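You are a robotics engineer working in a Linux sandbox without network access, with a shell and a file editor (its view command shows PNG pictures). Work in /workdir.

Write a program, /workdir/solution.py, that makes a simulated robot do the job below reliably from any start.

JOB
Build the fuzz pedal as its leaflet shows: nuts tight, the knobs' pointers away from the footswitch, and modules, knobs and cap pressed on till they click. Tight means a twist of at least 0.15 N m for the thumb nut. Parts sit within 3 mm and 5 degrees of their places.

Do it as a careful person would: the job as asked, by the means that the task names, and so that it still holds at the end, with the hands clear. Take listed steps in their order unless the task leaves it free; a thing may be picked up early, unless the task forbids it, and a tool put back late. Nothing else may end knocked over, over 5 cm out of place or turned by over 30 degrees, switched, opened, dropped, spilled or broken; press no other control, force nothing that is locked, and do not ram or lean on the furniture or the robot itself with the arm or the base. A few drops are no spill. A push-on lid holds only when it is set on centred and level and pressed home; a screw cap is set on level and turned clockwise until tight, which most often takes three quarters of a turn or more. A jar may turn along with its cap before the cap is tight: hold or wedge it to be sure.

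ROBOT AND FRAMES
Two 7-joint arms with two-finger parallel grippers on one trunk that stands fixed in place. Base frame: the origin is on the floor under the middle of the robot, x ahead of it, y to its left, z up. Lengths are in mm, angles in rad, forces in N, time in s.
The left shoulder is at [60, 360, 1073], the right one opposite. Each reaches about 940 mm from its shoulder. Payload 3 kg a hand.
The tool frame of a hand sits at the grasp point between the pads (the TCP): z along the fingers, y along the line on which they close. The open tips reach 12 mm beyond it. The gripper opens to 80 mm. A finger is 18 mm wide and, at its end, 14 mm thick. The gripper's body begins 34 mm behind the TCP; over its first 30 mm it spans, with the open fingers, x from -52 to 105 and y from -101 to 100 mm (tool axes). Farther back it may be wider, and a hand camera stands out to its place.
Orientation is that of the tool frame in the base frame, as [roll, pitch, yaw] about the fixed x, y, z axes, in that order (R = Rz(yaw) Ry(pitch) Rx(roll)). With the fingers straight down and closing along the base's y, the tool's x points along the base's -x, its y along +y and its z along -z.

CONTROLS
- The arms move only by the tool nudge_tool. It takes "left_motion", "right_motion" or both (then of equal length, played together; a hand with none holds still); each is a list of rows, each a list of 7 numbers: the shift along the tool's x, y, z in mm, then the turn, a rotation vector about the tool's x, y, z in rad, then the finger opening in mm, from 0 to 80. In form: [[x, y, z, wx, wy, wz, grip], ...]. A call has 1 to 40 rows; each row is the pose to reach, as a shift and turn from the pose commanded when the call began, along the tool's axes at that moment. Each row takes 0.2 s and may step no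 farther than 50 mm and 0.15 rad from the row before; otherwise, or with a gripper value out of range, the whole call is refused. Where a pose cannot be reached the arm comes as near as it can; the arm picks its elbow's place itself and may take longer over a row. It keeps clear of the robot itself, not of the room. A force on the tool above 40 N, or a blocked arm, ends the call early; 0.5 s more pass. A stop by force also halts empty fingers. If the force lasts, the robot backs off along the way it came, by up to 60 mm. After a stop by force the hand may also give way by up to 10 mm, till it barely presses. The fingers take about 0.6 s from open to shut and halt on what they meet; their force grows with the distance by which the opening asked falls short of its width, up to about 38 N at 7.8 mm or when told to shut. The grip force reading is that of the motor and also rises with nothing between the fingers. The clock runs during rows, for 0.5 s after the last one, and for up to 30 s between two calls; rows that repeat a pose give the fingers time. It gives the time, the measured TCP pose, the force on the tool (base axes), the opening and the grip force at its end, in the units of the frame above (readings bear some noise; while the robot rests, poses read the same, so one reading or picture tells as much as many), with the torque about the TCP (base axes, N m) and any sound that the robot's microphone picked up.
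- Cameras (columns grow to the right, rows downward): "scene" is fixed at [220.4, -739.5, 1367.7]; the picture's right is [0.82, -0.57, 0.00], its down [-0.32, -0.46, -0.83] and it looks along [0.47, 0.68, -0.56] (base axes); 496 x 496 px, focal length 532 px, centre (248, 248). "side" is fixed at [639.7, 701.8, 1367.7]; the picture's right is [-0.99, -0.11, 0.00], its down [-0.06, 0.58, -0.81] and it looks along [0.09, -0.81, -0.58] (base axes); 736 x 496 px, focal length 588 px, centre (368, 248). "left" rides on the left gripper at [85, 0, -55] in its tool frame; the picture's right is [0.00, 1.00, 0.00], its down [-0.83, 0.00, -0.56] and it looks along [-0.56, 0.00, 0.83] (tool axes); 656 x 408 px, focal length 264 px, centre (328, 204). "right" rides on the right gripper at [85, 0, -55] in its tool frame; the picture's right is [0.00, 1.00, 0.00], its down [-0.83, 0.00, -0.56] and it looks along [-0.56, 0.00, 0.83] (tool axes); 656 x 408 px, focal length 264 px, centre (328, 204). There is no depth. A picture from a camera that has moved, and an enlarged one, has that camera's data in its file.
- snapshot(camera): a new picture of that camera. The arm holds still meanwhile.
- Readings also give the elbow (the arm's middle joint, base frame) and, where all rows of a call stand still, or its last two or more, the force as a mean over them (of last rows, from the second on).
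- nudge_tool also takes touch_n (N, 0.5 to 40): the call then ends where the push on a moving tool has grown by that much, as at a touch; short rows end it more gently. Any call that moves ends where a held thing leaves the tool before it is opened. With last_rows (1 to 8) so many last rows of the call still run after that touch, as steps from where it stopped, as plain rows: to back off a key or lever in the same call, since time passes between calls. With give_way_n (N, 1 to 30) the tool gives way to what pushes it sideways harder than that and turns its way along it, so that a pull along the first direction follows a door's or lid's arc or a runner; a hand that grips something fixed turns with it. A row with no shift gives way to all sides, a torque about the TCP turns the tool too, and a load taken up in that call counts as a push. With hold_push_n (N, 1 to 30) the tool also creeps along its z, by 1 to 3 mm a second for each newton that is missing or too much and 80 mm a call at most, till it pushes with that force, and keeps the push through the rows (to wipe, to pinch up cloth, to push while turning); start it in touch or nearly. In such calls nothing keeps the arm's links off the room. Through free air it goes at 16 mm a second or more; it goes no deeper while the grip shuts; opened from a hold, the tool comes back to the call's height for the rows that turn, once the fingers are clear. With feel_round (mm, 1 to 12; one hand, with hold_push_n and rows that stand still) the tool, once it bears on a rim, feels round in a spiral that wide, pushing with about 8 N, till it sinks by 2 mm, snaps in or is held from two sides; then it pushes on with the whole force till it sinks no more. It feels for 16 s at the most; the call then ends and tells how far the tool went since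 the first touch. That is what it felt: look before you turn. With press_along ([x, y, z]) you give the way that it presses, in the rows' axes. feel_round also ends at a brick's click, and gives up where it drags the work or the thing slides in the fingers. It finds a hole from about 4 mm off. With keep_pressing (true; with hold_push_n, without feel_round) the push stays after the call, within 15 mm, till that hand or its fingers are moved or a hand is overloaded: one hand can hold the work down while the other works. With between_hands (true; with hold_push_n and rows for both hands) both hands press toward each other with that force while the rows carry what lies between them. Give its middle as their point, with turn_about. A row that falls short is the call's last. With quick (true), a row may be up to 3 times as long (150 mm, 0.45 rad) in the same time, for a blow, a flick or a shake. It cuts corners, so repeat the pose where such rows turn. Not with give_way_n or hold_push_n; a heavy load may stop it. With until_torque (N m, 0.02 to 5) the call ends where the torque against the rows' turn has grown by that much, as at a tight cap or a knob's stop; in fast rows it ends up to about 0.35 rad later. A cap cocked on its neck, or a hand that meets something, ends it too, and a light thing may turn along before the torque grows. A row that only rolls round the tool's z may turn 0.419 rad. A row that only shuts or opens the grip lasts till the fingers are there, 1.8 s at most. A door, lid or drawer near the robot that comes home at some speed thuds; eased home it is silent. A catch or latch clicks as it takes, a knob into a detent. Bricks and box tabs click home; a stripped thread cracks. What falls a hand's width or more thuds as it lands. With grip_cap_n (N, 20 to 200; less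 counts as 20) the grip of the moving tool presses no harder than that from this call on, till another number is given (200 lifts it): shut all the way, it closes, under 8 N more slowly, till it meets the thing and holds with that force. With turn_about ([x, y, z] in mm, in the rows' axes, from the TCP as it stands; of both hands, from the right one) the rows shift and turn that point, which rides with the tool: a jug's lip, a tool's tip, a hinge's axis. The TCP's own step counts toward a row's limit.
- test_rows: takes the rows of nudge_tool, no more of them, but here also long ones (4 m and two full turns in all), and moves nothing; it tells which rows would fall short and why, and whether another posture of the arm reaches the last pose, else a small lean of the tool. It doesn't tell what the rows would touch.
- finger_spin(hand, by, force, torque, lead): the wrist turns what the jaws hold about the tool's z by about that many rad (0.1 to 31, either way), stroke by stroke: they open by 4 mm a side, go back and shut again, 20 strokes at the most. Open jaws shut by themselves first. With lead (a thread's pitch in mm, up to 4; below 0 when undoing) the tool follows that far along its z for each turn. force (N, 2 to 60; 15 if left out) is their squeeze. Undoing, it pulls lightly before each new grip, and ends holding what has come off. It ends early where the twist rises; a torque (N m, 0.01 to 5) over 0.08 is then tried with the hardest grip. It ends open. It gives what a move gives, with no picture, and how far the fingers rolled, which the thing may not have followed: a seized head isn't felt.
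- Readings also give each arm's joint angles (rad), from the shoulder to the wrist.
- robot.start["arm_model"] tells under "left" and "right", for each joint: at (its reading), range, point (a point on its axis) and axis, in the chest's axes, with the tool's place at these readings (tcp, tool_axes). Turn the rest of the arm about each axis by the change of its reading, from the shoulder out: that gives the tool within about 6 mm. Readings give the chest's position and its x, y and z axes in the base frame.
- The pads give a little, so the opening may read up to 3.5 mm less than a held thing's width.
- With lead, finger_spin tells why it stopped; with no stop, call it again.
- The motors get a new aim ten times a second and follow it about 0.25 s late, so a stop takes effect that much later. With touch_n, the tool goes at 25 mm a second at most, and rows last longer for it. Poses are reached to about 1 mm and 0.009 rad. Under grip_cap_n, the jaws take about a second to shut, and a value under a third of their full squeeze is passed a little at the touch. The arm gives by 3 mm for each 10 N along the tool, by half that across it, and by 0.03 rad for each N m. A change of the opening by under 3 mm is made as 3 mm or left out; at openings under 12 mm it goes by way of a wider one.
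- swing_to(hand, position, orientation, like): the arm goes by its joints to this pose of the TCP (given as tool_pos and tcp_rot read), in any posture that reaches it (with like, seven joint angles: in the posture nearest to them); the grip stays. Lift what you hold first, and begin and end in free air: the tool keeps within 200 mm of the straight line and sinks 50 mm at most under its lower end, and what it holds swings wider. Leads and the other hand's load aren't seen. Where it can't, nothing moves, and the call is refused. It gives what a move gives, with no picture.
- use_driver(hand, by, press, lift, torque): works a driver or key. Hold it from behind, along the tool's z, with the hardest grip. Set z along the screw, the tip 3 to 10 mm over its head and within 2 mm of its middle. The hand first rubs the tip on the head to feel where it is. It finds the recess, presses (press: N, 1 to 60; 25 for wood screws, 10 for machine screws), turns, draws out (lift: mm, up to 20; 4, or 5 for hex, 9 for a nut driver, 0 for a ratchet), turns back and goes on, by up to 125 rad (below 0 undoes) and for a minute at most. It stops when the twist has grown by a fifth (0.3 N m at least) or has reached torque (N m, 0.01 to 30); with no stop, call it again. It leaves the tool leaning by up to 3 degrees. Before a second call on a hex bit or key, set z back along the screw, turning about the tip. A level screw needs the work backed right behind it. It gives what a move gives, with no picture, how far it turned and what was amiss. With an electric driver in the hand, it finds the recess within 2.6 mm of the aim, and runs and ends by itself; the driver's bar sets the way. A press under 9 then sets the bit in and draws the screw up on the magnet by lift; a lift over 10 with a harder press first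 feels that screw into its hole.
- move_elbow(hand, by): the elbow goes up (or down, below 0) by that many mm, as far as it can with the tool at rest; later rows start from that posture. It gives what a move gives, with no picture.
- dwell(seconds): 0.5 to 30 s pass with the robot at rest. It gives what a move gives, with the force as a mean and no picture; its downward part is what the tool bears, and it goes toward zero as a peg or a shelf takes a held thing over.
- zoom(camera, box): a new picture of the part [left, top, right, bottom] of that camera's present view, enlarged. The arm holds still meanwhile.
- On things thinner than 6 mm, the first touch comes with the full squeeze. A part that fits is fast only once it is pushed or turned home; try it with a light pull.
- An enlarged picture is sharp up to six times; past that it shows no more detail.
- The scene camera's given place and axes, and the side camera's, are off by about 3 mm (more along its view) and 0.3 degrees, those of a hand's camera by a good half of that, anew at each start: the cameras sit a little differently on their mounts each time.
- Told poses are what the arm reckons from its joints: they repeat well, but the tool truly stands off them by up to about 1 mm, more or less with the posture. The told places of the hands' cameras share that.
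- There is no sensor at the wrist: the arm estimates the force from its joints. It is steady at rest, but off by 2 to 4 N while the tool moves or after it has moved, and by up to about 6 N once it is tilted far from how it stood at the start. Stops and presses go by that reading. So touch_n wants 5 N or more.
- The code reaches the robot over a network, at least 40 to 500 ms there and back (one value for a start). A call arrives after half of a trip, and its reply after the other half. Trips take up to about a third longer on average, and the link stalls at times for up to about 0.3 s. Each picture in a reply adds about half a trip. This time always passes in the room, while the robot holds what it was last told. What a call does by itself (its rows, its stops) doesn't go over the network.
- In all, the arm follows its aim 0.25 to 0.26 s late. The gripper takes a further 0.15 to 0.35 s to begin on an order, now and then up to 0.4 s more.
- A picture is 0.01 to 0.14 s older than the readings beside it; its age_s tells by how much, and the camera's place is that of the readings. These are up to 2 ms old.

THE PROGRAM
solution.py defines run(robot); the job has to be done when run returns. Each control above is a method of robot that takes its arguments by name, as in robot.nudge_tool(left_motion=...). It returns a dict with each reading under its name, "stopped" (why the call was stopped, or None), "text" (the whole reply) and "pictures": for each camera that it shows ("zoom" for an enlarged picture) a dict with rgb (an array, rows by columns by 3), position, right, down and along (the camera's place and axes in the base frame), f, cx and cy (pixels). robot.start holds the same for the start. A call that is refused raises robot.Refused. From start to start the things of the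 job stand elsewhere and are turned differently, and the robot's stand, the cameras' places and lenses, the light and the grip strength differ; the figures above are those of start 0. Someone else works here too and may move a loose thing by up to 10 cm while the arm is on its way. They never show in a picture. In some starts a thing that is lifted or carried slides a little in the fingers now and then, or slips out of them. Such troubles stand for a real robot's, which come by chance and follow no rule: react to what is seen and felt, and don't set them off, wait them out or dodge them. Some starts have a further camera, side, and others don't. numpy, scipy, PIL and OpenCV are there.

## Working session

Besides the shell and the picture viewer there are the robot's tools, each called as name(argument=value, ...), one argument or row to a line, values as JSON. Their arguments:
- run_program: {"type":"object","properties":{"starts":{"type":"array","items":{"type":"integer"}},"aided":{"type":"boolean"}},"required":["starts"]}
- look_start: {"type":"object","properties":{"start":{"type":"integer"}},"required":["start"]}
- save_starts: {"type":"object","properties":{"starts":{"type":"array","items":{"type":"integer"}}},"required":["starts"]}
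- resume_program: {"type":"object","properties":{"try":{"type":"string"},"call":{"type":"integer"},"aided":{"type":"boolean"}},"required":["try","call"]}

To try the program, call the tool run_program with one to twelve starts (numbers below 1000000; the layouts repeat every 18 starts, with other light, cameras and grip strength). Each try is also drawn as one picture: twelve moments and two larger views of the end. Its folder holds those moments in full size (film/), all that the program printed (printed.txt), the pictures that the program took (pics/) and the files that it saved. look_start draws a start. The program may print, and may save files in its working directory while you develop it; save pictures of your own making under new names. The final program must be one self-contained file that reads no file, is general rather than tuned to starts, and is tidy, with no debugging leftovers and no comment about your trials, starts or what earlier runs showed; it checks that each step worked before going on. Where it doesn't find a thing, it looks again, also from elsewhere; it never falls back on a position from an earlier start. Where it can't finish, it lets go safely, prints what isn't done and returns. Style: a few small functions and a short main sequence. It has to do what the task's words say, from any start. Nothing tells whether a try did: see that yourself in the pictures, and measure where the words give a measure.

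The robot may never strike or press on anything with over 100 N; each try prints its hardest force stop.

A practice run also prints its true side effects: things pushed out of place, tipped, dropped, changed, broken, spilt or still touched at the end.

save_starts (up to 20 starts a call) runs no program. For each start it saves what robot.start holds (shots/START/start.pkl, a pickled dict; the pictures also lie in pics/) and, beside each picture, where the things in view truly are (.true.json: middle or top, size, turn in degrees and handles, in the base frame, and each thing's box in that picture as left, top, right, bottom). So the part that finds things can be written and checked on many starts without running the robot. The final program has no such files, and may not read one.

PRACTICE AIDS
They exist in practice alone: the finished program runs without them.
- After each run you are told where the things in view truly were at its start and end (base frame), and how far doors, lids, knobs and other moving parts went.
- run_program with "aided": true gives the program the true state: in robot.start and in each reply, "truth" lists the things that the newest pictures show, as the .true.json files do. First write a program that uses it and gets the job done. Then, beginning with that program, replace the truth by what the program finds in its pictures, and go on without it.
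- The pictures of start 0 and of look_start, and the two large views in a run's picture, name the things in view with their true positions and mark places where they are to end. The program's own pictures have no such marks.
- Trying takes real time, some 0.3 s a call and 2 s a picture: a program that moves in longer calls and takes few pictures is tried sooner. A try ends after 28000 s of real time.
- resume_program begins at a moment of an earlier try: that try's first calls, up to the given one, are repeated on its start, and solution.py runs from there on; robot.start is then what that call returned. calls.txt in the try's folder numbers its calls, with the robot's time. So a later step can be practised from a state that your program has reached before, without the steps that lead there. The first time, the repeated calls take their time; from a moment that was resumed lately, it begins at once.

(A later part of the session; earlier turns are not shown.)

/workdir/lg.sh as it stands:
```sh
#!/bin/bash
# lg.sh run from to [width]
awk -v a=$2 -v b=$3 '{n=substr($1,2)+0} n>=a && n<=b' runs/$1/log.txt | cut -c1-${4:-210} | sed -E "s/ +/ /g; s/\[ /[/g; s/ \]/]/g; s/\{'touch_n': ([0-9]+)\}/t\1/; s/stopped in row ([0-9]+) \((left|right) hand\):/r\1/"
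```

run_program(
  starts=[26,27,28,29,30,31,32,33,34,35,25,19],
  aided=true,
)

```text
start 26: the program ran to its end; ended at 763 s after 330 calls; force stops 0; side effects: none; picture: runs/069_start26/film.png
truly, at the start (base frame, mm): nine volt battery middle [652.0, 439.0, 757.0], turned -86.0 degrees; circuit board middle [763.0, 397.0, 770.0], turned -39.0 degrees; pedal lid middle [803.0, -165.0, 767.0], turned -59.0 degrees; red clipping module middle [630.0, 33.0, 754.0], turned -72.0 degrees; yellow clipping module middle [696.0, 33.0, 754.0], turned -115.0 degrees; thumb nut middle [847.0, 231.0, 754.0], turned -38.0 degrees; thumb nut middle [609.0, 176.0, 754.0], turned -1.0 degrees; pedal knob middle [610.0, -149.0, 756.0], turned 159.0 degrees; pedal knob middle [641.0, -83.0, 756.0], turned 71.0 degrees; pedal knob middle [695.0, -295.0, 751.0], turned 38.0 degrees; footswitch cap middle [689.0, -30.0, 754.0], turned -22.0 degrees; pedal board middle [753.0, 86.0, 748.0], turned -90.0 degrees; pedal case middle [808.0, 86.0, 776.0], turned -90.0 degrees
truly, at the end (base frame, mm): nine volt battery middle [659.0, 52.0, 763.0], turned 89.0 degrees; circuit board middle [690.0, 14.0, 782.0], turned -90.0 degrees; pedal lid middle [803.0, -165.0, 767.0], turned -59.0 degrees; red clipping module middle [691.0, 58.0, 774.0], turned -179.0 degrees; yellow clipping module middle [678.0, -109.0, 754.0], turned -175.0 degrees; thumb nut middle [847.0, 231.0, 754.0], turned -39.0 degrees; thumb nut middle [609.0, 176.0, 754.0], turned -1.0 degrees; pedal knob middle [610.0, -149.0, 756.0], turned 158.0 degrees; pedal knob middle [641.0, -83.0, 756.0], turned 70.0 degrees; pedal knob middle [696.0, -296.0, 751.0], turned 38.0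 degrees; footswitch cap middle [602.0, -79.0, 754.0], turned -80.0 degrees
DROP battery
90 TROUBLE the left hand did not get where it was to go attempt>mount>put_in>insert>travel>go>required
DROP board
161 TROUBLE the left hand did not get where it was to go attempt>mount>put_in>insert>travel>go>required
DROP red
219 TROUBLE the left hand did not get where it was to go attempt>mount>put_in>insert>travel>go>required
243 TROUBLE no way to take the red attempt>mount>put_in>fetch>set_free>required
264 TROUBLE no way to take the red attempt>mount>put_in>fetch>set_free>required
285 TROUBLE no way to take the red attempt>mount>put_in>fetch>set_free>required
306 TROUBLE no way to take the red attempt>mount>put_in>fetch>set_free>required
327 TROUBLE no way to take the red run>attempt
Stopped: no way to take the red. Not done: red, yellow, lid, nut, nut, knob, knob, knob, cap
real 1385s

start 27: the program ran to its end; ended at 1393 s after 724 calls; force stops 0; side effects: none; picture: runs/069_start27/film.png
truly, at the start (base frame, mm): nine volt battery middle [661.0, 270.0, 757.0], turned 98.0 degrees; circuit board middle [780.0, 296.0, 770.0], turned 13.0 degrees; pedal lid middle [823.0, -309.0, 767.0], turned -90.0 degrees; red clipping module middle [854.0, 97.0, 754.0], turned 66.0 degrees; yellow clipping module middle [635.0, -108.0, 754.0], turned -20.0 degrees; thumb nut middle [600.0, 272.0, 754.0], turned -46.0 degrees; thumb nut middle [759.0, -207.0, 754.0], turned -98.0 degrees; pedal knob middle [687.0, -193.0, 756.0], turned -53.0 degrees; pedal knob middle [620.0, -218.0, 756.0], turned -27.0 degrees; pedal knob middle [697.0, -453.0, 749.0], turned 180.0 degrees; footswitch cap middle [842.0, 42.0, 754.0], turned 5.0 degrees
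truly, at the end (base frame, mm): nine volt battery middle [777.0, -28.0, 763.0], turned -90.0 degrees; circuit board middle [809.0, -65.0, 782.0], turned -90.0 degrees; pedal lid middle [807.0, -64.0, 798.0], turned -90.0 degrees; red clipping module middle [823.0, -44.0, 771.0], turned 90.0 degrees; yellow clipping module middle [823.0, -86.0, 771.0], turned 90.0 degrees; thumb nut middle [809.0, -126.0, 797.0], turned -18.0 degrees; thumb nut middle [809.0, -5.0, 797.0], turned 120.0 degrees; pedal knob middle [847.0, -23.0, 801.0], turned -90.0 degrees; pedal knob middle [847.0, -65.0, 801.0], turned -92.0 degrees; pedal knob middle [847.0, -107.0, 801.0], turned -90.0 degrees; footswitch cap middle [770.0, -65.0, 801.0], turned -118.0 degrees
42 TROUBLE the left hand did not get where it was to go attempt>draw_pedal_near>shift_pedal>move_aside>put_down>travel>go>required
100 TROUBLE the left hand did not get where it was to go attempt>mount>put_in>fetch>put_down>travel>go>required
341 TROUBLE the right hand did not get where it was to go attempt>mount>put_in>insert>travel>rise>go>required
462 TROUBLE the left hand did not get where it was to go attempt>mount>put_in>insert>travel>rise>go>required
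DROP cap
667 TROUBLE the left hand did not get where it was to go attempt>mount>put_in>insert>travel>go>required
real 2147s

start 28: the program ran to its end; ended at 1950 s after 869 calls; force stops 0; side effects: none; picture: runs/069_start28/film.png
truly, at the start (base frame, mm): nine volt battery middle [644.0, 217.0, 757.0], turned -70.0 degrees; circuit board middle [774.0, 241.0, 770.0], turned 22.0 degrees; pedal lid middle [823.0, -359.0, 767.0], turned -90.0 degrees; red clipping module middle [646.0, -99.0, 754.0], turned 158.0 degrees; yellow clipping module middle [649.0, -154.0, 754.0], turned 2.0 degrees; thumb nut middle [671.0, -358.0, 754.0], turned 38.0 degrees; thumb nut middle [606.0, -4.0, 754.0], turned 3.0 degrees; pedal knob middle [852.0, -8.0, 756.0], turned 155.0 degrees; pedal knob middle [691.0, -193.0, 756.0], turned -22.0 degrees; pedal knob middle [717.0, -394.0, 756.0], turned 19.0 degrees; footswitch cap middle [606.0, 65.0, 754.0], turned -95.0 degrees; pedal board middle [753.0, -114.0, 748.0], turned -90.0 degrees; pedal case middle [808.0, -114.0, 776.0], turned -90.0 degrees
truly, at the end (base frame, mm): nine volt battery middle [677.0, 17.0, 763.0], turned -85.0 degrees; circuit board middle [712.0, -17.0, 782.0], turned -85.0 degrees; pedal lid middle [711.0, -17.0, 798.0], turned -85.0 degrees; red clipping module middle [725.0, 5.0, 771.0], turned 95.0 degrees; yellow clipping module middle [728.0, -37.0, 771.0], turned -85.0 degrees; thumb nut middle [707.0, 43.0, 797.0], turned -49.0 degrees; thumb nut middle [717.0, -78.0, 797.0], turned -2.0 degrees; pedal knob middle [737.0, 47.0, 799.0], turned -81.0 degrees; pedal knob middle [747.0, 28.0, 801.0], turned -85.0 degrees; pedal knob middle [751.0,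 -14.0, 801.0], turned -88.0 degrees; footswitch cap middle [612.0, 70.0, 754.0], turned -95.0 degrees
210 TROUBLE the right hand did not get where it was to go attempt>mount>put_in>insert>travel>go>required
DROP lid
331 TROUBLE the right hand did not get where it was to go attempt>mount>put_in>insert>travel>go>required
DROP nut
385 TROUBLE the right hand did not get where it was to go attempt>mount>put_in>insert>travel>go>required
DROP knob
568 TROUBLE the left hand did not get where it was to go attempt>mount>put_in>insert>travel>go>required
DROP knob
625 TROUBLE the right hand did not get where it was to go attempt>mount>put_in>insert>travel>go>required
676 TROUBLE the knob is not where it was attempt>mount>put_in>fetch>take>miss
705 TROUBLE the knob is not where it was attempt>mount>put_in>fetch>take>miss
742 TROUBLE the knob is not where it was attempt>mount>put_in>fetch>take>miss
809 TROUBLE the knob is not where it was attempt>mount>put_in>fetch>take>miss
829 TROUBLE the knob is not where it was attempt>mount>put_in>fetch>take>miss
861 TROUBLE the lid is not seen where it should be run>attempt
Stopped: the lid is not seen where it should be. Not done: knob, cap
real 2757s

start 29: the program ran to its end; ended at 2622 s after 1036 calls; force stops 1, the hardest at 40 N; side effects: none; picture: runs/069_start29/film.png
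truly, at the start (base frame, mm): nine volt battery middle [818.0, 388.0, 757.0], turned 32.0 degrees; circuit board middle [825.0, 281.0, 778.0], turned -90.0 degrees; pedal lid middle [755.0, -180.0, 766.0], turned 7.0 degrees; red clipping module middle [637.0, 33.0, 754.0], turned -66.0 degrees; yellow clipping module middle [745.0, 267.0, 754.0], turned -160.0 degrees; thumb nut middle [614.0, 127.0, 754.0], turned -69.0 degrees; thumb nut middle [617.0, 327.0, 754.0], turned -45.0 degrees; pedal knob middle [650.0, -152.0, 756.0], turned 94.0 degrees; pedal knob middle [609.0, -24.0, 756.0], turned -147.0 degrees; pedal knob middle [693.0, -306.0, 756.0], turned -37.0 degrees; footswitch cap middle [659.0, -81.0, 754.0], turned 95.0 degrees; pedal board middle [753.0, 36.0, 748.0], turned -90.0 degrees; pedal case middle [808.0, 36.0, 776.0], turned -90.0 degrees
truly, at the end (base frame, mm): nine volt battery middle [776.0, 74.0, 763.0], turned -90.0 degrees; circuit board middle [807.0, 35.0, 782.0], turned -90.0 degrees; pedal lid middle [806.0, 36.0, 798.0], turned -90.0 degrees; red clipping module middle [821.0, 56.0, 771.0], turned 90.0 degrees; yellow clipping module middle [822.0, 14.0, 771.0], turned -89.0 degrees; thumb nut middle [808.0, 96.0, 797.0], turned -102.0 degrees; thumb nut middle [808.0, -25.0, 797.0], turned -81.0 degrees; pedal knob middle [846.0, 35.0, 801.0], turned -91.0 degrees; pedal knob middle [846.0, -7.0, 801.0], turned -91.0 degrees; pedal knob middle [845.0, 77.0, 801.0], turned -90.0 degrees; footswitch cap middle [769.0, 35.0, 801.0], turned 95.0 degrees
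23 TROUBLE the red is not where it was attempt>draw_pedal_near>shift_pedal>move_aside>take>miss
DROP lid
212 TROUBLE the right hand did not get where it was to go attempt>mount>put_in>insert>travel>go>required
DROP knob
445 TROUBLE the right hand did not get where it was to go attempt>mount>put_in>insert>travel>go>required
DROP knob
476 TROUBLE the left hand did not get where it was to go attempt>mount>put_in>insert>travel>go>required
549 TROUBLE the knob does not go into its place attempt>mount>put_in>insert
629 TROUBLE the knob does not go into its place attempt>mount>put_in>insert
709 TROUBLE the knob does not go into its place attempt>mount>put_in>insert
DROP cap
914 TROUBLE the right hand did not get where it was to go attempt>mount>put_in>insert>travel>go>required
971 TROUBLE the cap does not click attempt>mount>put_in>required
real 3671s

start 30: the program ran to its end; ended at 1125 s after 418 calls; force stops 1, the hardest at 40 N; side effects: none; picture: runs/069_start30/film.png
truly, at the start (base frame, mm): nine volt battery middle [627.0, 233.0, 757.0], turned 57.0 degrees; circuit board middle [839.0, 177.0, 778.0], turned 53.0 degrees; pedal lid middle [823.0, -309.0, 767.0], turned -90.0 degrees; red clipping module middle [641.0, 67.0, 754.0], turned -20.0 degrees; yellow clipping module middle [615.0, 184.0, 754.0], turned 107.0 degrees; thumb nut middle [861.0, 57.0, 754.0], turned -41.0 degrees; thumb nut middle [815.0, -200.0, 754.0], turned 0.0 degrees; pedal knob middle [608.0, -29.0, 756.0], turned -137.0 degrees; pedal knob middle [663.0, -100.0, 756.0], turned -57.0 degrees; pedal knob middle [712.0, -410.0, 756.0], turned 23.0 degrees; footswitch cap middle [718.0, -147.0, 754.0], turned -123.0 degrees; pedal board middle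 [753.0, -64.0, 748.0], turned -90.0 degrees; pedal case middle [808.0, -64.0, 776.0], turned -90.0 degrees
truly, at the end (base frame, mm): nine volt battery middle [658.0, 61.0, 763.0], turned -92.0 degrees; circuit board middle [689.0, 23.0, 782.0], turned -92.0 degrees; pedal lid middle [823.0, -309.0, 767.0], turned -90.0 degrees; red clipping module middle [704.0, 43.0, 771.0], turned -92.0 degrees; yellow clipping module middle [696.0, 64.0, 771.0], turned -152.0 degrees; thumb nut middle [861.0, 57.0, 754.0], turned -41.0 degrees; thumb nut middle [815.0, -200.0, 754.0], turned 0.0 degrees; pedal knob middle [608.0, -29.0, 756.0], turned -137.0 degrees; pedal knob middle [663.0, -100.0, 756.0], turned -57.0 degrees; pedal knob middle [712.0, -410.0, 756.0], turned 23.0 degrees; footswitch cap middle [718.0, -147.0, 754.0], turned -123.0 degrees
DROP board
118 TROUBLE the left hand did not get where it was to go attempt>mount>put_in>insert>travel>go>required
DROP red
200 TROUBLE the left hand did not get where it was to go attempt>mount>put_in>insert>travel>rise>go>required
DROP yellow
276 TROUBLE the left hand did not get where it was to go attempt>mount>put_in>insert>travel>go>required
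314 TROUBLE the yellow is not where it was attempt>mount>put_in>fetch>take>miss
338 TROUBLE no way to take the yellow attempt>mount>put_in>fetch>set_free>required
363 TROUBLE the fingers missed the yellow attempt>mount>put_in>fetch>take>required
390 TROUBLE the left hand did not get where it was to go attempt>mount>put_in>fetch>take>go>required
415 TROUBLE the yellow is not where it was run>attempt
Stopped: the yellow is not where it was. Not done: yellow, lid, nut, nut, knob, knob, knob, cap
real 1591s

start 31: the program ran to its end; ended at 1042 s after 360 calls; force stops 0; side effects: none; picture: runs/069_start31/film.png
truly, at the start (base frame, mm): nine volt battery middle [688.0, 335.0, 757.0], turned -1.0 degrees; circuit board middle [828.0, 247.0, 778.0], turned 163.0 degrees; pedal lid middle [823.0, -259.0, 767.0], turned -90.0 degrees; red clipping module middle [607.0, 19.0, 754.0], turned -17.0 degrees; yellow clipping module middle [615.0, -87.0, 754.0], turned 73.0 degrees; thumb nut middle [689.0, -164.0, 754.0], turned -161.0 degrees; thumb nut middle [805.0, -144.0, 754.0], turned -174.0 degrees; pedal knob middle [716.0, -118.0, 756.0], turned 6.0 degrees; pedal knob middle [663.0, -268.0, 756.0], turned 85.0 degrees; pedal knob middle [733.0, -318.0, 756.0], turned -90.0 degrees; footswitch cap middle [600.0, -212.0, 754.0], turned 126.0 degrees; pedal board middle [753.0, -14.0, 748.0], turned -90.0 degrees; pedal case middle [808.0, -14.0, 776.0], turned -90.0 degrees
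truly, at the end (base frame, mm): nine volt battery middle [661.0, 38.0, 763.0], turned 90.0 degrees; circuit board middle [692.0, 2.0, 782.0], turned -90.0 degrees; pedal lid middle [823.0, -259.0, 767.0], turned -90.0 degrees; red clipping module middle [645.0, 63.0, 762.0], turned -135.0 degrees; yellow clipping module middle [619.0, -150.0, 757.0], turned 30.0 degrees; thumb nut middle [689.0, -164.0, 754.0], turned -161.0 degrees; thumb nut middle [805.0, -144.0, 754.0], turned -174.0 degrees; pedal knob middle [716.0, -118.0, 756.0], turned 6.0 degrees; pedal knob middle [663.0, -268.0, 756.0], turned 85.0 degrees; pedal knob middle [733.0, -318.0, 756.0], turned -90.0 degrees; footswitch cap middle [600.0, -212.0, 754.0], turned 126.0 degrees
78 TROUBLE the left hand did not get where it was to go attempt>mount>put_in>insert>travel>rise>go>required
DROP battery
108 TROUBLE the left hand did not get where it was to go attempt>mount>put_in>insert>travel>go>required
DROP board
178 TROUBLE the left hand did not get where it was to go attempt>mount>put_in>insert>travel>go>required
DROP red
235 TROUBLE the left hand did not get where it was to go attempt>mount>put_in>insert>travel>go>required
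269 TROUBLE the red is not where it was attempt>mount>put_in>fetch>take>miss
294 TROUBLE the fingers missed the red attempt>mount>put_in>fetch>take>required
316 TROUBLE no way to take the red attempt>mount>put_in>fetch>set_free>required
335 TROUBLE no way to take the red attempt>mount>put_in>fetch>set_free>required
357 TROUBLE the red is not where it was run>attempt
Stopped: the red is not where it was. Not done: red, yellow, lid, nut, nut, knob, knob, knob, cap
real 1575s

start 32: the program ran to its end; ended at 468 s after 177 calls; force stops 0; side effects: none; picture: runs/069_start32/film.png
truly, at the start (base frame, mm): nine volt battery middle [677.0, 290.0, 757.0], turned -16.0 degrees; circuit board middle [765.0, 392.0, 770.0], turned -93.0 degrees; pedal lid middle [823.0, -209.0, 767.0], turned -90.0 degrees; red clipping module middle [604.0, 61.0, 754.0], turned 155.0 degrees; yellow clipping module middle [632.0, 177.0, 754.0], turned -30.0 degrees; thumb nut middle [636.0, -100.0, 754.0], turned 163.0 degrees; thumb nut middle [608.0, -37.0, 754.0], turned -105.0 degrees; pedal knob middle [681.0, -82.0, 756.0], turned 73.0 degrees; pedal knob middle [799.0, -87.0, 756.0], turned 151.0 degrees; pedal knob middle [647.0, -287.0, 756.0], turned 143.0 degrees; footswitch cap middle [677.0, -167.0, 754.0], turned 39.0 degrees; pedal board middle [753.0, 36.0, 748.0], turned -90.0 degrees; pedal case middle [808.0, 36.0, 776.0], turned -90.0 degrees
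truly, at the end (base frame, mm): nine volt battery middle [662.0, 52.0, 774.0], turned -175.0 degrees; circuit board middle [765.0, 392.0, 770.0], turned -93.0 degrees; pedal lid middle [823.0, -209.0, 767.0], turned -90.0 degrees; red clipping module middle [602.0, 98.0, 757.0], turned -150.0 degrees; yellow clipping module middle [633.0, 171.0, 754.0], turned 1.0 degrees; thumb nut middle [636.0, -100.0, 754.0], turned 163.0 degrees; thumb nut middle [608.0, -37.0, 754.0], turned -105.0 degrees; pedal knob middle [681.0, -82.0, 756.0], turned 73.0 degrees; pedal knob middle [799.0, -87.0, 756.0], turned 151.0 degrees; pedal knob middle [647.0, -287.0, 756.0], turned 143.0 degrees; footswitch cap middle [677.0, -167.0, 754.0], turned 39.0 degrees
DROP battery
75 TROUBLE the left hand did not get where it was to go attempt>mount>put_in>insert>travel>go>required
97 TROUBLE no way to take the battery attempt>mount>put_in>fetch>set_free>required
116 TROUBLE no way to take the battery attempt>mount>put_in>fetch>set_free>required
135 TROUBLE no way to take the battery attempt>mount>put_in>fetch>set_free>required
154 TROUBLE no way to take the battery attempt>mount>put_in>fetch>set_free>required
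174 TROUBLE no way to take the battery run>attempt
Stopped: no way to take the battery. Not done: battery, board, red, yellow, lid, nut, nut, knob, knob, knob, cap
real 1001s

start 33: the program ran to its end; ended at 1219 s after 629 calls; force stops 1, the hardest at 40 N; side effects: none; picture: runs/069_start33/film.png
truly, at the start (base frame, mm): nine volt battery middle [760.0, 367.0, 757.0], turned -94.0 degrees; circuit board middle [879.0, 382.0, 777.0], turned -102.0 degrees; pedal lid middle [793.0, -99.0, 765.0], turned 177.0 degrees; red clipping module middle [770.0, 303.0, 754.0], turned 140.0 degrees; yellow clipping module middle [859.0, 249.0, 754.0], turned -8.0 degrees; thumb nut middle [660.0, 72.0, 754.0], turned 136.0 degrees; thumb nut middle [697.0, -4.0, 754.0], turned -18.0 degrees; pedal knob middle [606.0, 110.0, 756.0], turned -138.0 degrees; pedal knob middle [659.0, -67.0, 756.0], turned 54.0 degrees; pedal knob middle [768.0, -247.0, 756.0], turned -94.0 degrees; footswitch cap middle [617.0, -129.0, 754.0], turned -177.0 degrees; pedal board middle [753.0, 86.0, 748.0], turned -90.0 degrees; pedal case middle [808.0, 86.0, 776.0], turned -90.0 degrees
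truly, at the end (base frame, mm): nine volt battery middle [776.0, 124.0, 763.0], turned -90.0 degrees; circuit board middle [808.0, 87.0, 782.0], turned -90.0 degrees; pedal lid middle [806.0, 86.0, 798.0], turned -90.0 degrees; red clipping module middle [822.0, 108.0, 771.0], turned 90.0 degrees; yellow clipping module middle [822.0, 66.0, 771.0], turned 90.0 degrees; thumb nut middle [808.0, 26.0, 797.0], turned 107.0 degrees; thumb nut middle [808.0, 147.0, 797.0], turned 23.0 degrees; pedal knob middle [846.0, 128.0, 801.0], turned -90.0 degrees; pedal knob middle [846.0, 44.0, 801.0], turned -92.0 degrees; pedal knob middle [846.0, 86.0, 801.0], turned -90.0 degrees; footswitch cap middle [769.0, 87.0, 801.0], turned -149.0 degrees
197 TROUBLE the left hand did not get where it was to go attempt>mount>put_in>insert>travel>rise>go>required
DROP knob
504 TROUBLE the right hand did not get where it was to go attempt>mount>put_in>insert>travel>go>required
real 1967s

start 34: the program ran to its end; ended at 2003 s after 767 calls; force stops 1, the hardest at 40 N; side effects: none; picture: runs/069_start34/film.png
truly, at the start (base frame, mm): nine volt battery middle [677.0, 204.0, 757.0], turned 133.0 degrees; circuit board middle [797.0, 270.0, 770.0], turned 130.0 degrees; pedal lid middle [823.0, -319.0, 767.0], turned 127.0 degrees; red clipping module middle [612.0, 152.0, 754.0], turned -91.0 degrees; yellow clipping module middle [848.0, 96.0, 754.0], turned -90.0 degrees; thumb nut middle [705.0, -280.0, 754.0], turned -3.0 degrees; thumb nut middle [785.0, -180.0, 754.0], turned -167.0 degrees; pedal knob middle [604.0, 7.0, 756.0], turned -59.0 degrees; pedal knob middle [647.0, -245.0, 756.0], turned -101.0 degrees; pedal knob middle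 [659.0, -381.0, 756.0], turned 170.0 degrees; footswitch cap middle [598.0, -157.0, 754.0], turned 127.0 degrees; pedal board middle [753.0, -64.0, 748.0], turned -90.0 degrees; pedal case middle [808.0, -64.0, 776.0], turned -90.0 degrees
truly, at the end (base frame, mm): nine volt battery middle [657.0, 35.0, 763.0], turned -89.0 degrees; circuit board middle [689.0, -2.0, 782.0], turned -89.0 degrees; pedal lid middle [688.0, -1.0, 798.0], turned -89.0 degrees; red clipping module middle [703.0, 19.0, 771.0], turned 91.0 degrees; yellow clipping module middle [704.0, -23.0, 771.0], turned -89.0 degrees; thumb nut middle [690.0, -62.0, 797.0], turned -14.0 degrees; thumb nut middle [689.0, 59.0, 797.0], turned -162.0 degrees; pedal knob middle [727.0, 41.0, 801.0], turned -89.0 degrees; pedal knob middle [714.0, 107.0, 757.0], turned -93.0 degrees; pedal knob middle [707.0, 7.0, 800.0], turned -36.0 degrees; footswitch cap middle [598.0, -157.0, 754.0], turned 127.0 degrees
107 TROUBLE the red is not where it was attempt>mount>put_in>fetch>take>miss
DROP nut
335 TROUBLE the right hand did not get where it was to go attempt>mount>put_in>insert>travel>go>required
DROP knob
439 TROUBLE the right hand did not get where it was to go attempt>mount>put_in>insert>travel>go>required
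DROP knob
471 TROUBLE the right hand did not get where it was to go attempt>mount>put_in>insert>travel>go>required
558 TROUBLE the knob does not go into its place attempt>mount>put_in>insert
621 TROUBLE the knob is not where it was attempt>mount>put_in>fetch>take>approach>look>miss
651 TROUBLE the lid is not seen where it should be attempt>mount>put_in>insert>see_pedal>refind>required
681 TROUBLE no way to take the knob attempt>mount>put_in>fetch>set_free>required
709 TROUBLE the lid is not seen where it should be attempt>mount>put_in>insert>see_pedal>refind>required
740 TROUBLE the knob is out of reach attempt>mount>put_in>fetch>take>approach>required
764 TROUBLE the knob is not where it was run>attempt
Stopped: the knob is not where it was. Not done: knob, knob, cap
real 2683s

start 35: the program ran to its end; ended at 718 s after 297 calls; force stops 0; side effects: none; picture: runs/069_start35/film.png
truly, at the start (base frame, mm): nine volt battery middle [720.0, 295.0, 757.0], turned -89.0 degrees; circuit board middle [864.0, 326.0, 777.0], turned 104.0 degrees; pedal lid middle [837.0, -147.0, 765.0], turned 2.0 degrees; red clipping module middle [613.0, 263.0, 754.0], turned 47.0 degrees; yellow clipping module middle [607.0, -93.0, 754.0], turned -15.0 degrees; thumb nut middle [621.0, 338.0, 754.0], turned 79.0 degrees; thumb nut middle [660.0, -195.0, 754.0], turned 76.0 degrees; pedal knob middle [618.0, -307.0, 756.0], turned 143.0 degrees; pedal knob middle [608.0, -135.0, 756.0], turned 44.0 degrees; pedal knob middle [739.0, -324.0, 756.0], turned 135.0 degrees; footswitch cap middle [617.0, 15.0, 754.0], turned 98.0 degrees; pedal board middle [753.0, 36.0, 748.0], turned -90.0 degrees; pedal case middle [808.0, 36.0, 776.0], turned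 -90.0 degrees
truly, at the end (base frame, mm): nine volt battery middle [657.0, 39.0, 763.0], turned -93.0 degrees; circuit board middle [685.0, -1.0, 782.0], turned -93.0 degrees; pedal lid middle [836.0, -145.0, 764.0], turned 1.0 degrees; red clipping module middle [704.0, 55.0, 768.0], turned 87.0 degrees; yellow clipping module middle [603.0, 142.0, 757.0], turned 149.0 degrees; thumb nut middle [621.0, 338.0, 754.0], turned 79.0 degrees; thumb nut middle [660.0, -195.0, 754.0], turned 76.0 degrees; pedal knob middle [618.0, -307.0, 756.0], turned 143.0 degrees; pedal knob middle [608.0, -135.0, 756.0], turned 44.0 degrees; pedal knob middle [739.0, -324.0, 756.0], turned 135.0 degrees; footswitch cap middle [603.0, 96.0, 754.0], turned 145.0 degrees
DROP red
169 TROUBLE the left hand did not get where it was to go attempt>mount>put_in>turn_over>put_down>travel>rise>go>required
197 TROUBLE the fingers missed the red attempt>mount>put_in>fetch>take>required
223 TROUBLE the fingers missed the red attempt>mount>put_in>fetch>take>required
245 TROUBLE the red is not where it was attempt>mount>put_in>fetch>take>miss
267 TROUBLE no way to take the red attempt>mount>put_in>fetch>set_free>required
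292 TROUBLE the fingers missed the red run>attempt
Stopped: the fingers missed the red. Not done: red, yellow, lid, nut, nut, knob, knob, knob, cap
real 1346s

start 25: the program ran to its end; ended at 1289 s after 573 calls; force stops 2, the hardest at 42 N; side effects: none; picture: runs/069_start25/film.png
truly, at the start (base frame, mm): nine volt battery middle [749.0, 367.0, 757.0], turned -31.0 degrees; circuit board middle [898.0, 339.0, 776.0], turned 3.0 degrees; pedal lid middle [640.0, 94.0, 759.0], turned -173.0 degrees; red clipping module middle [873.0, 230.0, 754.0], turned 71.0 degrees; yellow clipping module middle [678.0, -2.0, 754.0], turned 53.0 degrees; thumb nut middle [617.0, -111.0, 754.0], turned 166.0 degrees; thumb nut middle [600.0, 380.0, 754.0], turned -8.0 degrees; pedal knob middle [869.0, -29.0, 756.0], turned 91.0 degrees; pedal knob middle [718.0, -3.0, 756.0], turned 127.0 degrees; pedal knob middle [752.0, -245.0, 756.0], turned 179.0 degrees; footswitch cap middle [632.0, -34.0, 754.0], turned -31.0 degrees
truly, at the end (base frame, mm): nine volt battery middle [659.0, 30.0, 763.0], turned -92.0 degrees; circuit board middle [689.0, -9.0, 782.0], turned -92.0 degrees; pedal lid middle [648.0, 206.0, 759.0], turned 180.0 degrees; red clipping module middle [704.0, 11.0, 771.0], turned -92.0 degrees; yellow clipping module middle [707.0, -47.0, 773.0], turned -104.0 degrees; thumb nut middle [617.0, -111.0, 754.0], turned 166.0 degrees; thumb nut middle [600.0, 380.0, 754.0], turned -8.0 degrees; pedal knob middle [869.0, -29.0, 756.0], turned 91.0 degrees; pedal knob middle [663.0, -124.0, 756.0], turned 89.0 degrees; pedal knob middle [752.0, -245.0, 756.0], turned 179.0 degrees; footswitch cap middle [601.0, 84.0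, 754.0], turned 4.0 degrees
69 TROUBLE the knob is not where it was attempt>draw_pedal_near>shift_pedal>move_aside>take>approach>look>miss
DROP board
166 TROUBLE the left hand did not get where it was to go attempt>mount>put_in>insert>travel>go>required
DROP red
270 TROUBLE the left hand did not get where it was to go attempt>mount>put_in>insert>travel>go>required
DROP yellow
468 TROUBLE the left hand did not get where it was to go attempt>mount>put_in>turn_over>put_down>travel>rise>go>required
491 TROUBLE no way to take the yellow attempt>mount>put_in>fetch>set_free>required
513 TROUBLE no way to take the yellow attempt>mount>put_in>fetch>set_free>required
532 TROUBLE no way to take the yellow attempt>mount>put_in>fetch>set_free>required
551 TROUBLE no way to take the yellow attempt>mount>put_in>fetch>set_free>required
570 TROUBLE no way to take the yellow run>attempt
Stopped: no way to take the yellow. Not done: yellow, lid, nut, nut, knob, knob, knob, cap
real 1887s

start 19: the program ran to its end; ended at 1564 s after 757 calls; force stops 0; side effects: none; picture: runs/069_start19/film.png
truly, at the start (base frame, mm): nine volt battery middle [652.0, 292.0, 757.0], turned -128.0 degrees; circuit board middle [812.0, 211.0, 778.0], turned 107.0 degrees; pedal lid middle [854.0, -290.0, 767.0], turned -91.0 degrees; red clipping module middle [606.0, 246.0, 754.0], turned -172.0 degrees; yellow clipping module middle [699.0, -183.0, 754.0], turned -77.0 degrees; thumb nut middle [605.0, -15.0, 754.0], turned -54.0 degrees; thumb nut middle [619.0, -246.0, 754.0], turned -98.0 degrees; pedal knob middle [796.0, -165.0, 756.0], turned 73.0 degrees; pedal knob middle [618.0, -207.0, 756.0], turned -15.0 degrees; pedal knob middle [777.0, -423.0, 756.0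], turned 122.0 degrees; footswitch cap middle [723.0, -317.0, 754.0], turned -147.0 degrees; pedal board middle [753.0, -64.0, 748.0], turned -90.0 degrees; pedal case middle [808.0, -64.0, 776.0], turned -90.0 degrees
truly, at the end (base frame, mm): nine volt battery middle [777.0, -27.0, 763.0], turned -90.0 degrees; circuit board middle [808.0, -64.0, 782.0], turned -90.0 degrees; pedal lid middle [808.0, -64.0, 798.0], turned -90.0 degrees; red clipping module middle [823.0, -43.0, 771.0], turned 90.0 degrees; yellow clipping module middle [823.0, -85.0, 771.0], turned -90.0 degrees; thumb nut middle [809.0, -125.0, 797.0], turned -70.0 degrees; thumb nut middle [809.0, -4.0, 797.0], turned -99.0 degrees; pedal knob middle [846.0, -106.0, 801.0], turned -91.0 degrees; pedal knob middle [847.0, -22.0, 801.0], turned -91.0 degrees; pedal knob middle [847.0, -64.0, 801.0], turned -90.0 degrees; footswitch cap middle [770.0, -64.0, 801.0], turned -115.0 degrees
84 TROUBLE the left hand did not get where it was to go attempt>mount>put_in>insert>travel>go>required
DROP lid
275 TROUBLE the right hand did not get where it was to go attempt>mount>put_in>insert>travel>go>required
DROP nut
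334 TROUBLE the right hand did not get where it was to go attempt>mount>put_in>insert>travel>go>required
359 TROUBLE the nut is not where it was attempt>mount>put_in>fetch>take>miss
386 TROUBLE the right hand did not get where it was to go attempt>mount>put_in>insert>travel>go>required
580 TROUBLE the right hand did not get where it was to go attempt>mount>put_in>insert>travel>go>required
DROP knob
628 TROUBLE the right hand did not get where it was to go attempt>mount>put_in>insert>travel>go>required
DROP knob
656 TROUBLE the right hand did not get where it was to go attempt>mount>put_in>fetch>put_down>travel>rise>go>required
real 2390s
```

```bash
cd /workdir; for a in "30 290 392" "35 185 225" "31 255 295"; do set -- $a; ./lg.sh 069_start$1 $2 $3 190 | grep "locate\| fit \|TROUBLE\|TOOK\|NO WAY\|TOUCH" | sed -E 's/ d \[[^]]*\] \[[^]]*\]//' | cut -c1-150; echo; done
```

```text
[297 714s] locate yellow r 2.15 m 0.89 z [0. 1. 0.] [694.98 -7.95 773.4] yaw 87.7 lean 90.0 | T [-0.6 -62.5 2.4] yaw -58 tilt 90
[299 720s] locate yellow r 2.12 m 0.92 z [0. 0.9 -0.5] [701.84 -3.44 774.16] yaw 88.0 lean 118.2 | T [6.3 -59.1 -1.3] yaw -58 tilt 90
[303 735s] locate yellow r 2.18 m 0.92 z [0. 0.9 0.5] [702.58 -9.8 761.79] yaw 83.3 lean 62.1 | T [6.9 -65.4 -4.8] yaw -58 tilt 90
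[303 735s] NO WAY
[307 746s] locate yellow r 1.99 m 0.74 z [1. -0. 0.] [691.99 3.58 767.54] yaw 87.7 lean 90.0 | T [5.5 -60.8 -3.5] yaw -58 tilt 90
[309 753s] locate yellow r 2.02 m 0.85 z [0. 1. 0.] [695.7 -7.57 771.56] yaw 123.6 lean 88.8 | T [-0.1 -62.1 0.8] yaw -58 tilt 90
[311 760s] locate yellow r 2.17 m 0.87 z [0. 1. 0.] [696.23 -8. 773.05] yaw 88.0 lean 90.0 | T [0.6 -62.5 2.1] yaw -58 tilt 90
[314 769s] fit yellow m 0.23 [696.55 11.03 773.79] yaw -91.9 lean 90.0 | T [0.2 -62.5 2.8] yaw -58 tilt 90
[314 769s] TROUBLE the yellow is not where it was attempt>mount>put_in>fetch>take>miss
[332 832s] locate yellow r 1.50 m 0.65 z [-0.4 0.5 0.8] [688.64 77.41 790.12] yaw 88.2 lean 39.6 | T [-11. 18.2 26.4] yaw -58 tilt 90
[336 848s] locate yellow r 1.92 m 0.92 z [-0.6 -0.4 0.7] [700.78 67.77 765.83] yaw 31.4 lean 44.9 | T [-1. 0.4 1.6] yaw -58 tilt 90
[336 848s] NO WAY
[338 855s] locate yellow r 2.16 m 1.00 z [-0.5 0.9 -0.] [700.92 55.49 770.5] yaw 156.8 lean 90.1 | T [-0.1 -0.4 -0.5] yaw -58 tilt 90
[338 855s] NO WAY
[338 855s] TROUBLE no way to take the yellow attempt>mount>put_in>fetch>set_free>required
[357 926s] locate yellow r 1.67 m 0.68 z [0. 0.3 1.] [693.1 58.08 761.1] yaw 32.5 lean 15.2 | T [-2.6 -3.4 -0.7] yaw -58 tilt 90
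[360 936s] fit yellow m 0.50 [694.17 63.3 779.67] yaw 128.6 lean 163.6 | T [-2.3 -3.4 -0.4] yaw -58 tilt 90
[363 942s] TROUBLE the fingers missed the yellow attempt>mount>put_in>fetch>take>required
[383 1010s] locate yellow r 1.58 m 0.41 z [-0.3 1. 0.] [703.45 -9.39 767.57] yaw 104.6 lean 90.0 | T [5.1 -64.2 -3.4] yaw -61 tilt 90
[385 1018s] locate yellow r 1.97 m 0.76 z [0. 1. -0.] [699.3 -6.08 767.37] yaw 88.0 lean 90.0 | T [3.6 -60.6 -3.6] yaw -61 tilt 90
[388 1024s] fit yellow m 0.61 [702.6 -7. 762.71] yaw 88.0 lean 90.1 | T [6.9 -61.5 -8.3] yaw -61 tilt 90
[390 1029s] l 7 [703.21 1.56 780.67] e [0.29 -0.94 7.47] [-2. 0. -3.] F [0.9 0.1 1.1] g 25.0 25.0 t8 r5 TOUCH q 
[390 1029s] TROUBLE the left hand did not get where it was to go attempt>mount>put_in>fetch>take>go>required

[191 404s] locate red r 1.71 m 0.82 z [-0.7 0. 0.7] [695.23 62.09 786.95] yaw 11.5 lean 43.6 | T [-15.3 1.2 25.8] yaw -180 tilt 108
[194 415s] fit red m 0.58 [695.48 62.17 786.62] yaw 11.4 lean 43.7 | T [-15.1 1.1 25.5] yaw -180 tilt 108
[197 421s] TROUBLE the fingers missed the red attempt>mount>put_in>fetch>take>required
[217 483s] locate red r 2.02 m 0.90 z [-0. -0. 1.] [702.08 23.52 760.41] yaw 86.8 lean 0.2 | T [-2. -31.5 1.9] yaw 176 tilt 113
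[220 487s] fit red m 0.40 [702. 21.71 758.1] yaw -93.4 lean 0.4 | T [-2.1 -33.3 -0.4] yaw 176 tilt 113
[223 493s] TROUBLE the fingers missed the red attempt>mount>put_in>fetch>take>required

[256 659s] locate red r 1.65 m 0.87 z [1. 0. -0.1] [634.75 59.72 775.92] yaw 64.1 lean 93.6 | T [-0.8 -3. 13.3] yaw -45 tilt 90
[256 659s] NO WAY
[258 665s] locate red r 0.96 m 0.86 z [1. -0. -0.1] [635.07 63.85 776.34] yaw 62.2 lean 93.4 | T [-0.4 0.8 13.8] yaw -45 tilt 90
[260 670s] locate red r 1.50 m 0.82 z [0.9 0. 0.5] [627.49 64.39 798.58] yaw 79.0 lean 62.2 | T [-9.1 1.7 41.] yaw -45 tilt 90
[262 680s] locate red r 1.80 m 0.84 z [-0.1 0.4 0.9] [643.22 58.61 778.38] yaw 88.3 lean 22.0 | T [-2.9 -1. 25.2] yaw -45 tilt 90
[264 691s] locate red r 1.37 m 0.78 z [-0. -0.8 0.6] [642.67 65.14 777.69] yaw -2.4 lean 52.8 | T [-2.4 -5.4 21.4] yaw -45 tilt 90
[269 710s] fit red m 0.23 [642.68 65.81 778.15] yaw 177.7 lean 54.2 | T [-2.4 -4.9 21.7] yaw -45 tilt 90
[269 710s] TROUBLE the red is not where it was attempt>mount>put_in>fetch>take>miss
[286 773s] locate red r 1.42 m 0.83 z [1. -0. -0.1] [633.73 66.89 781.77] yaw 91.6 lean 94.9 | T [-1.8 3.5 19.] yaw -45 tilt 90
[286 773s] NO WAY
[288 783s] locate red r 1.52 m 0.78 z [0. 0. 1.] [638.08 62. 783.9] yaw 0.6 lean 0.1 | T [-6.9 -1. 31.4] yaw -45 tilt 90
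[291 792s] fit red m 0.54 [639.19 62.09 801.7] yaw 125.5 lean 179.7 | T [-5.8 -0.9 30.2] yaw -45 tilt 90
[294 799s] TROUBLE the fingers missed the red attempt>mount>put_in>fetch>take>required
```

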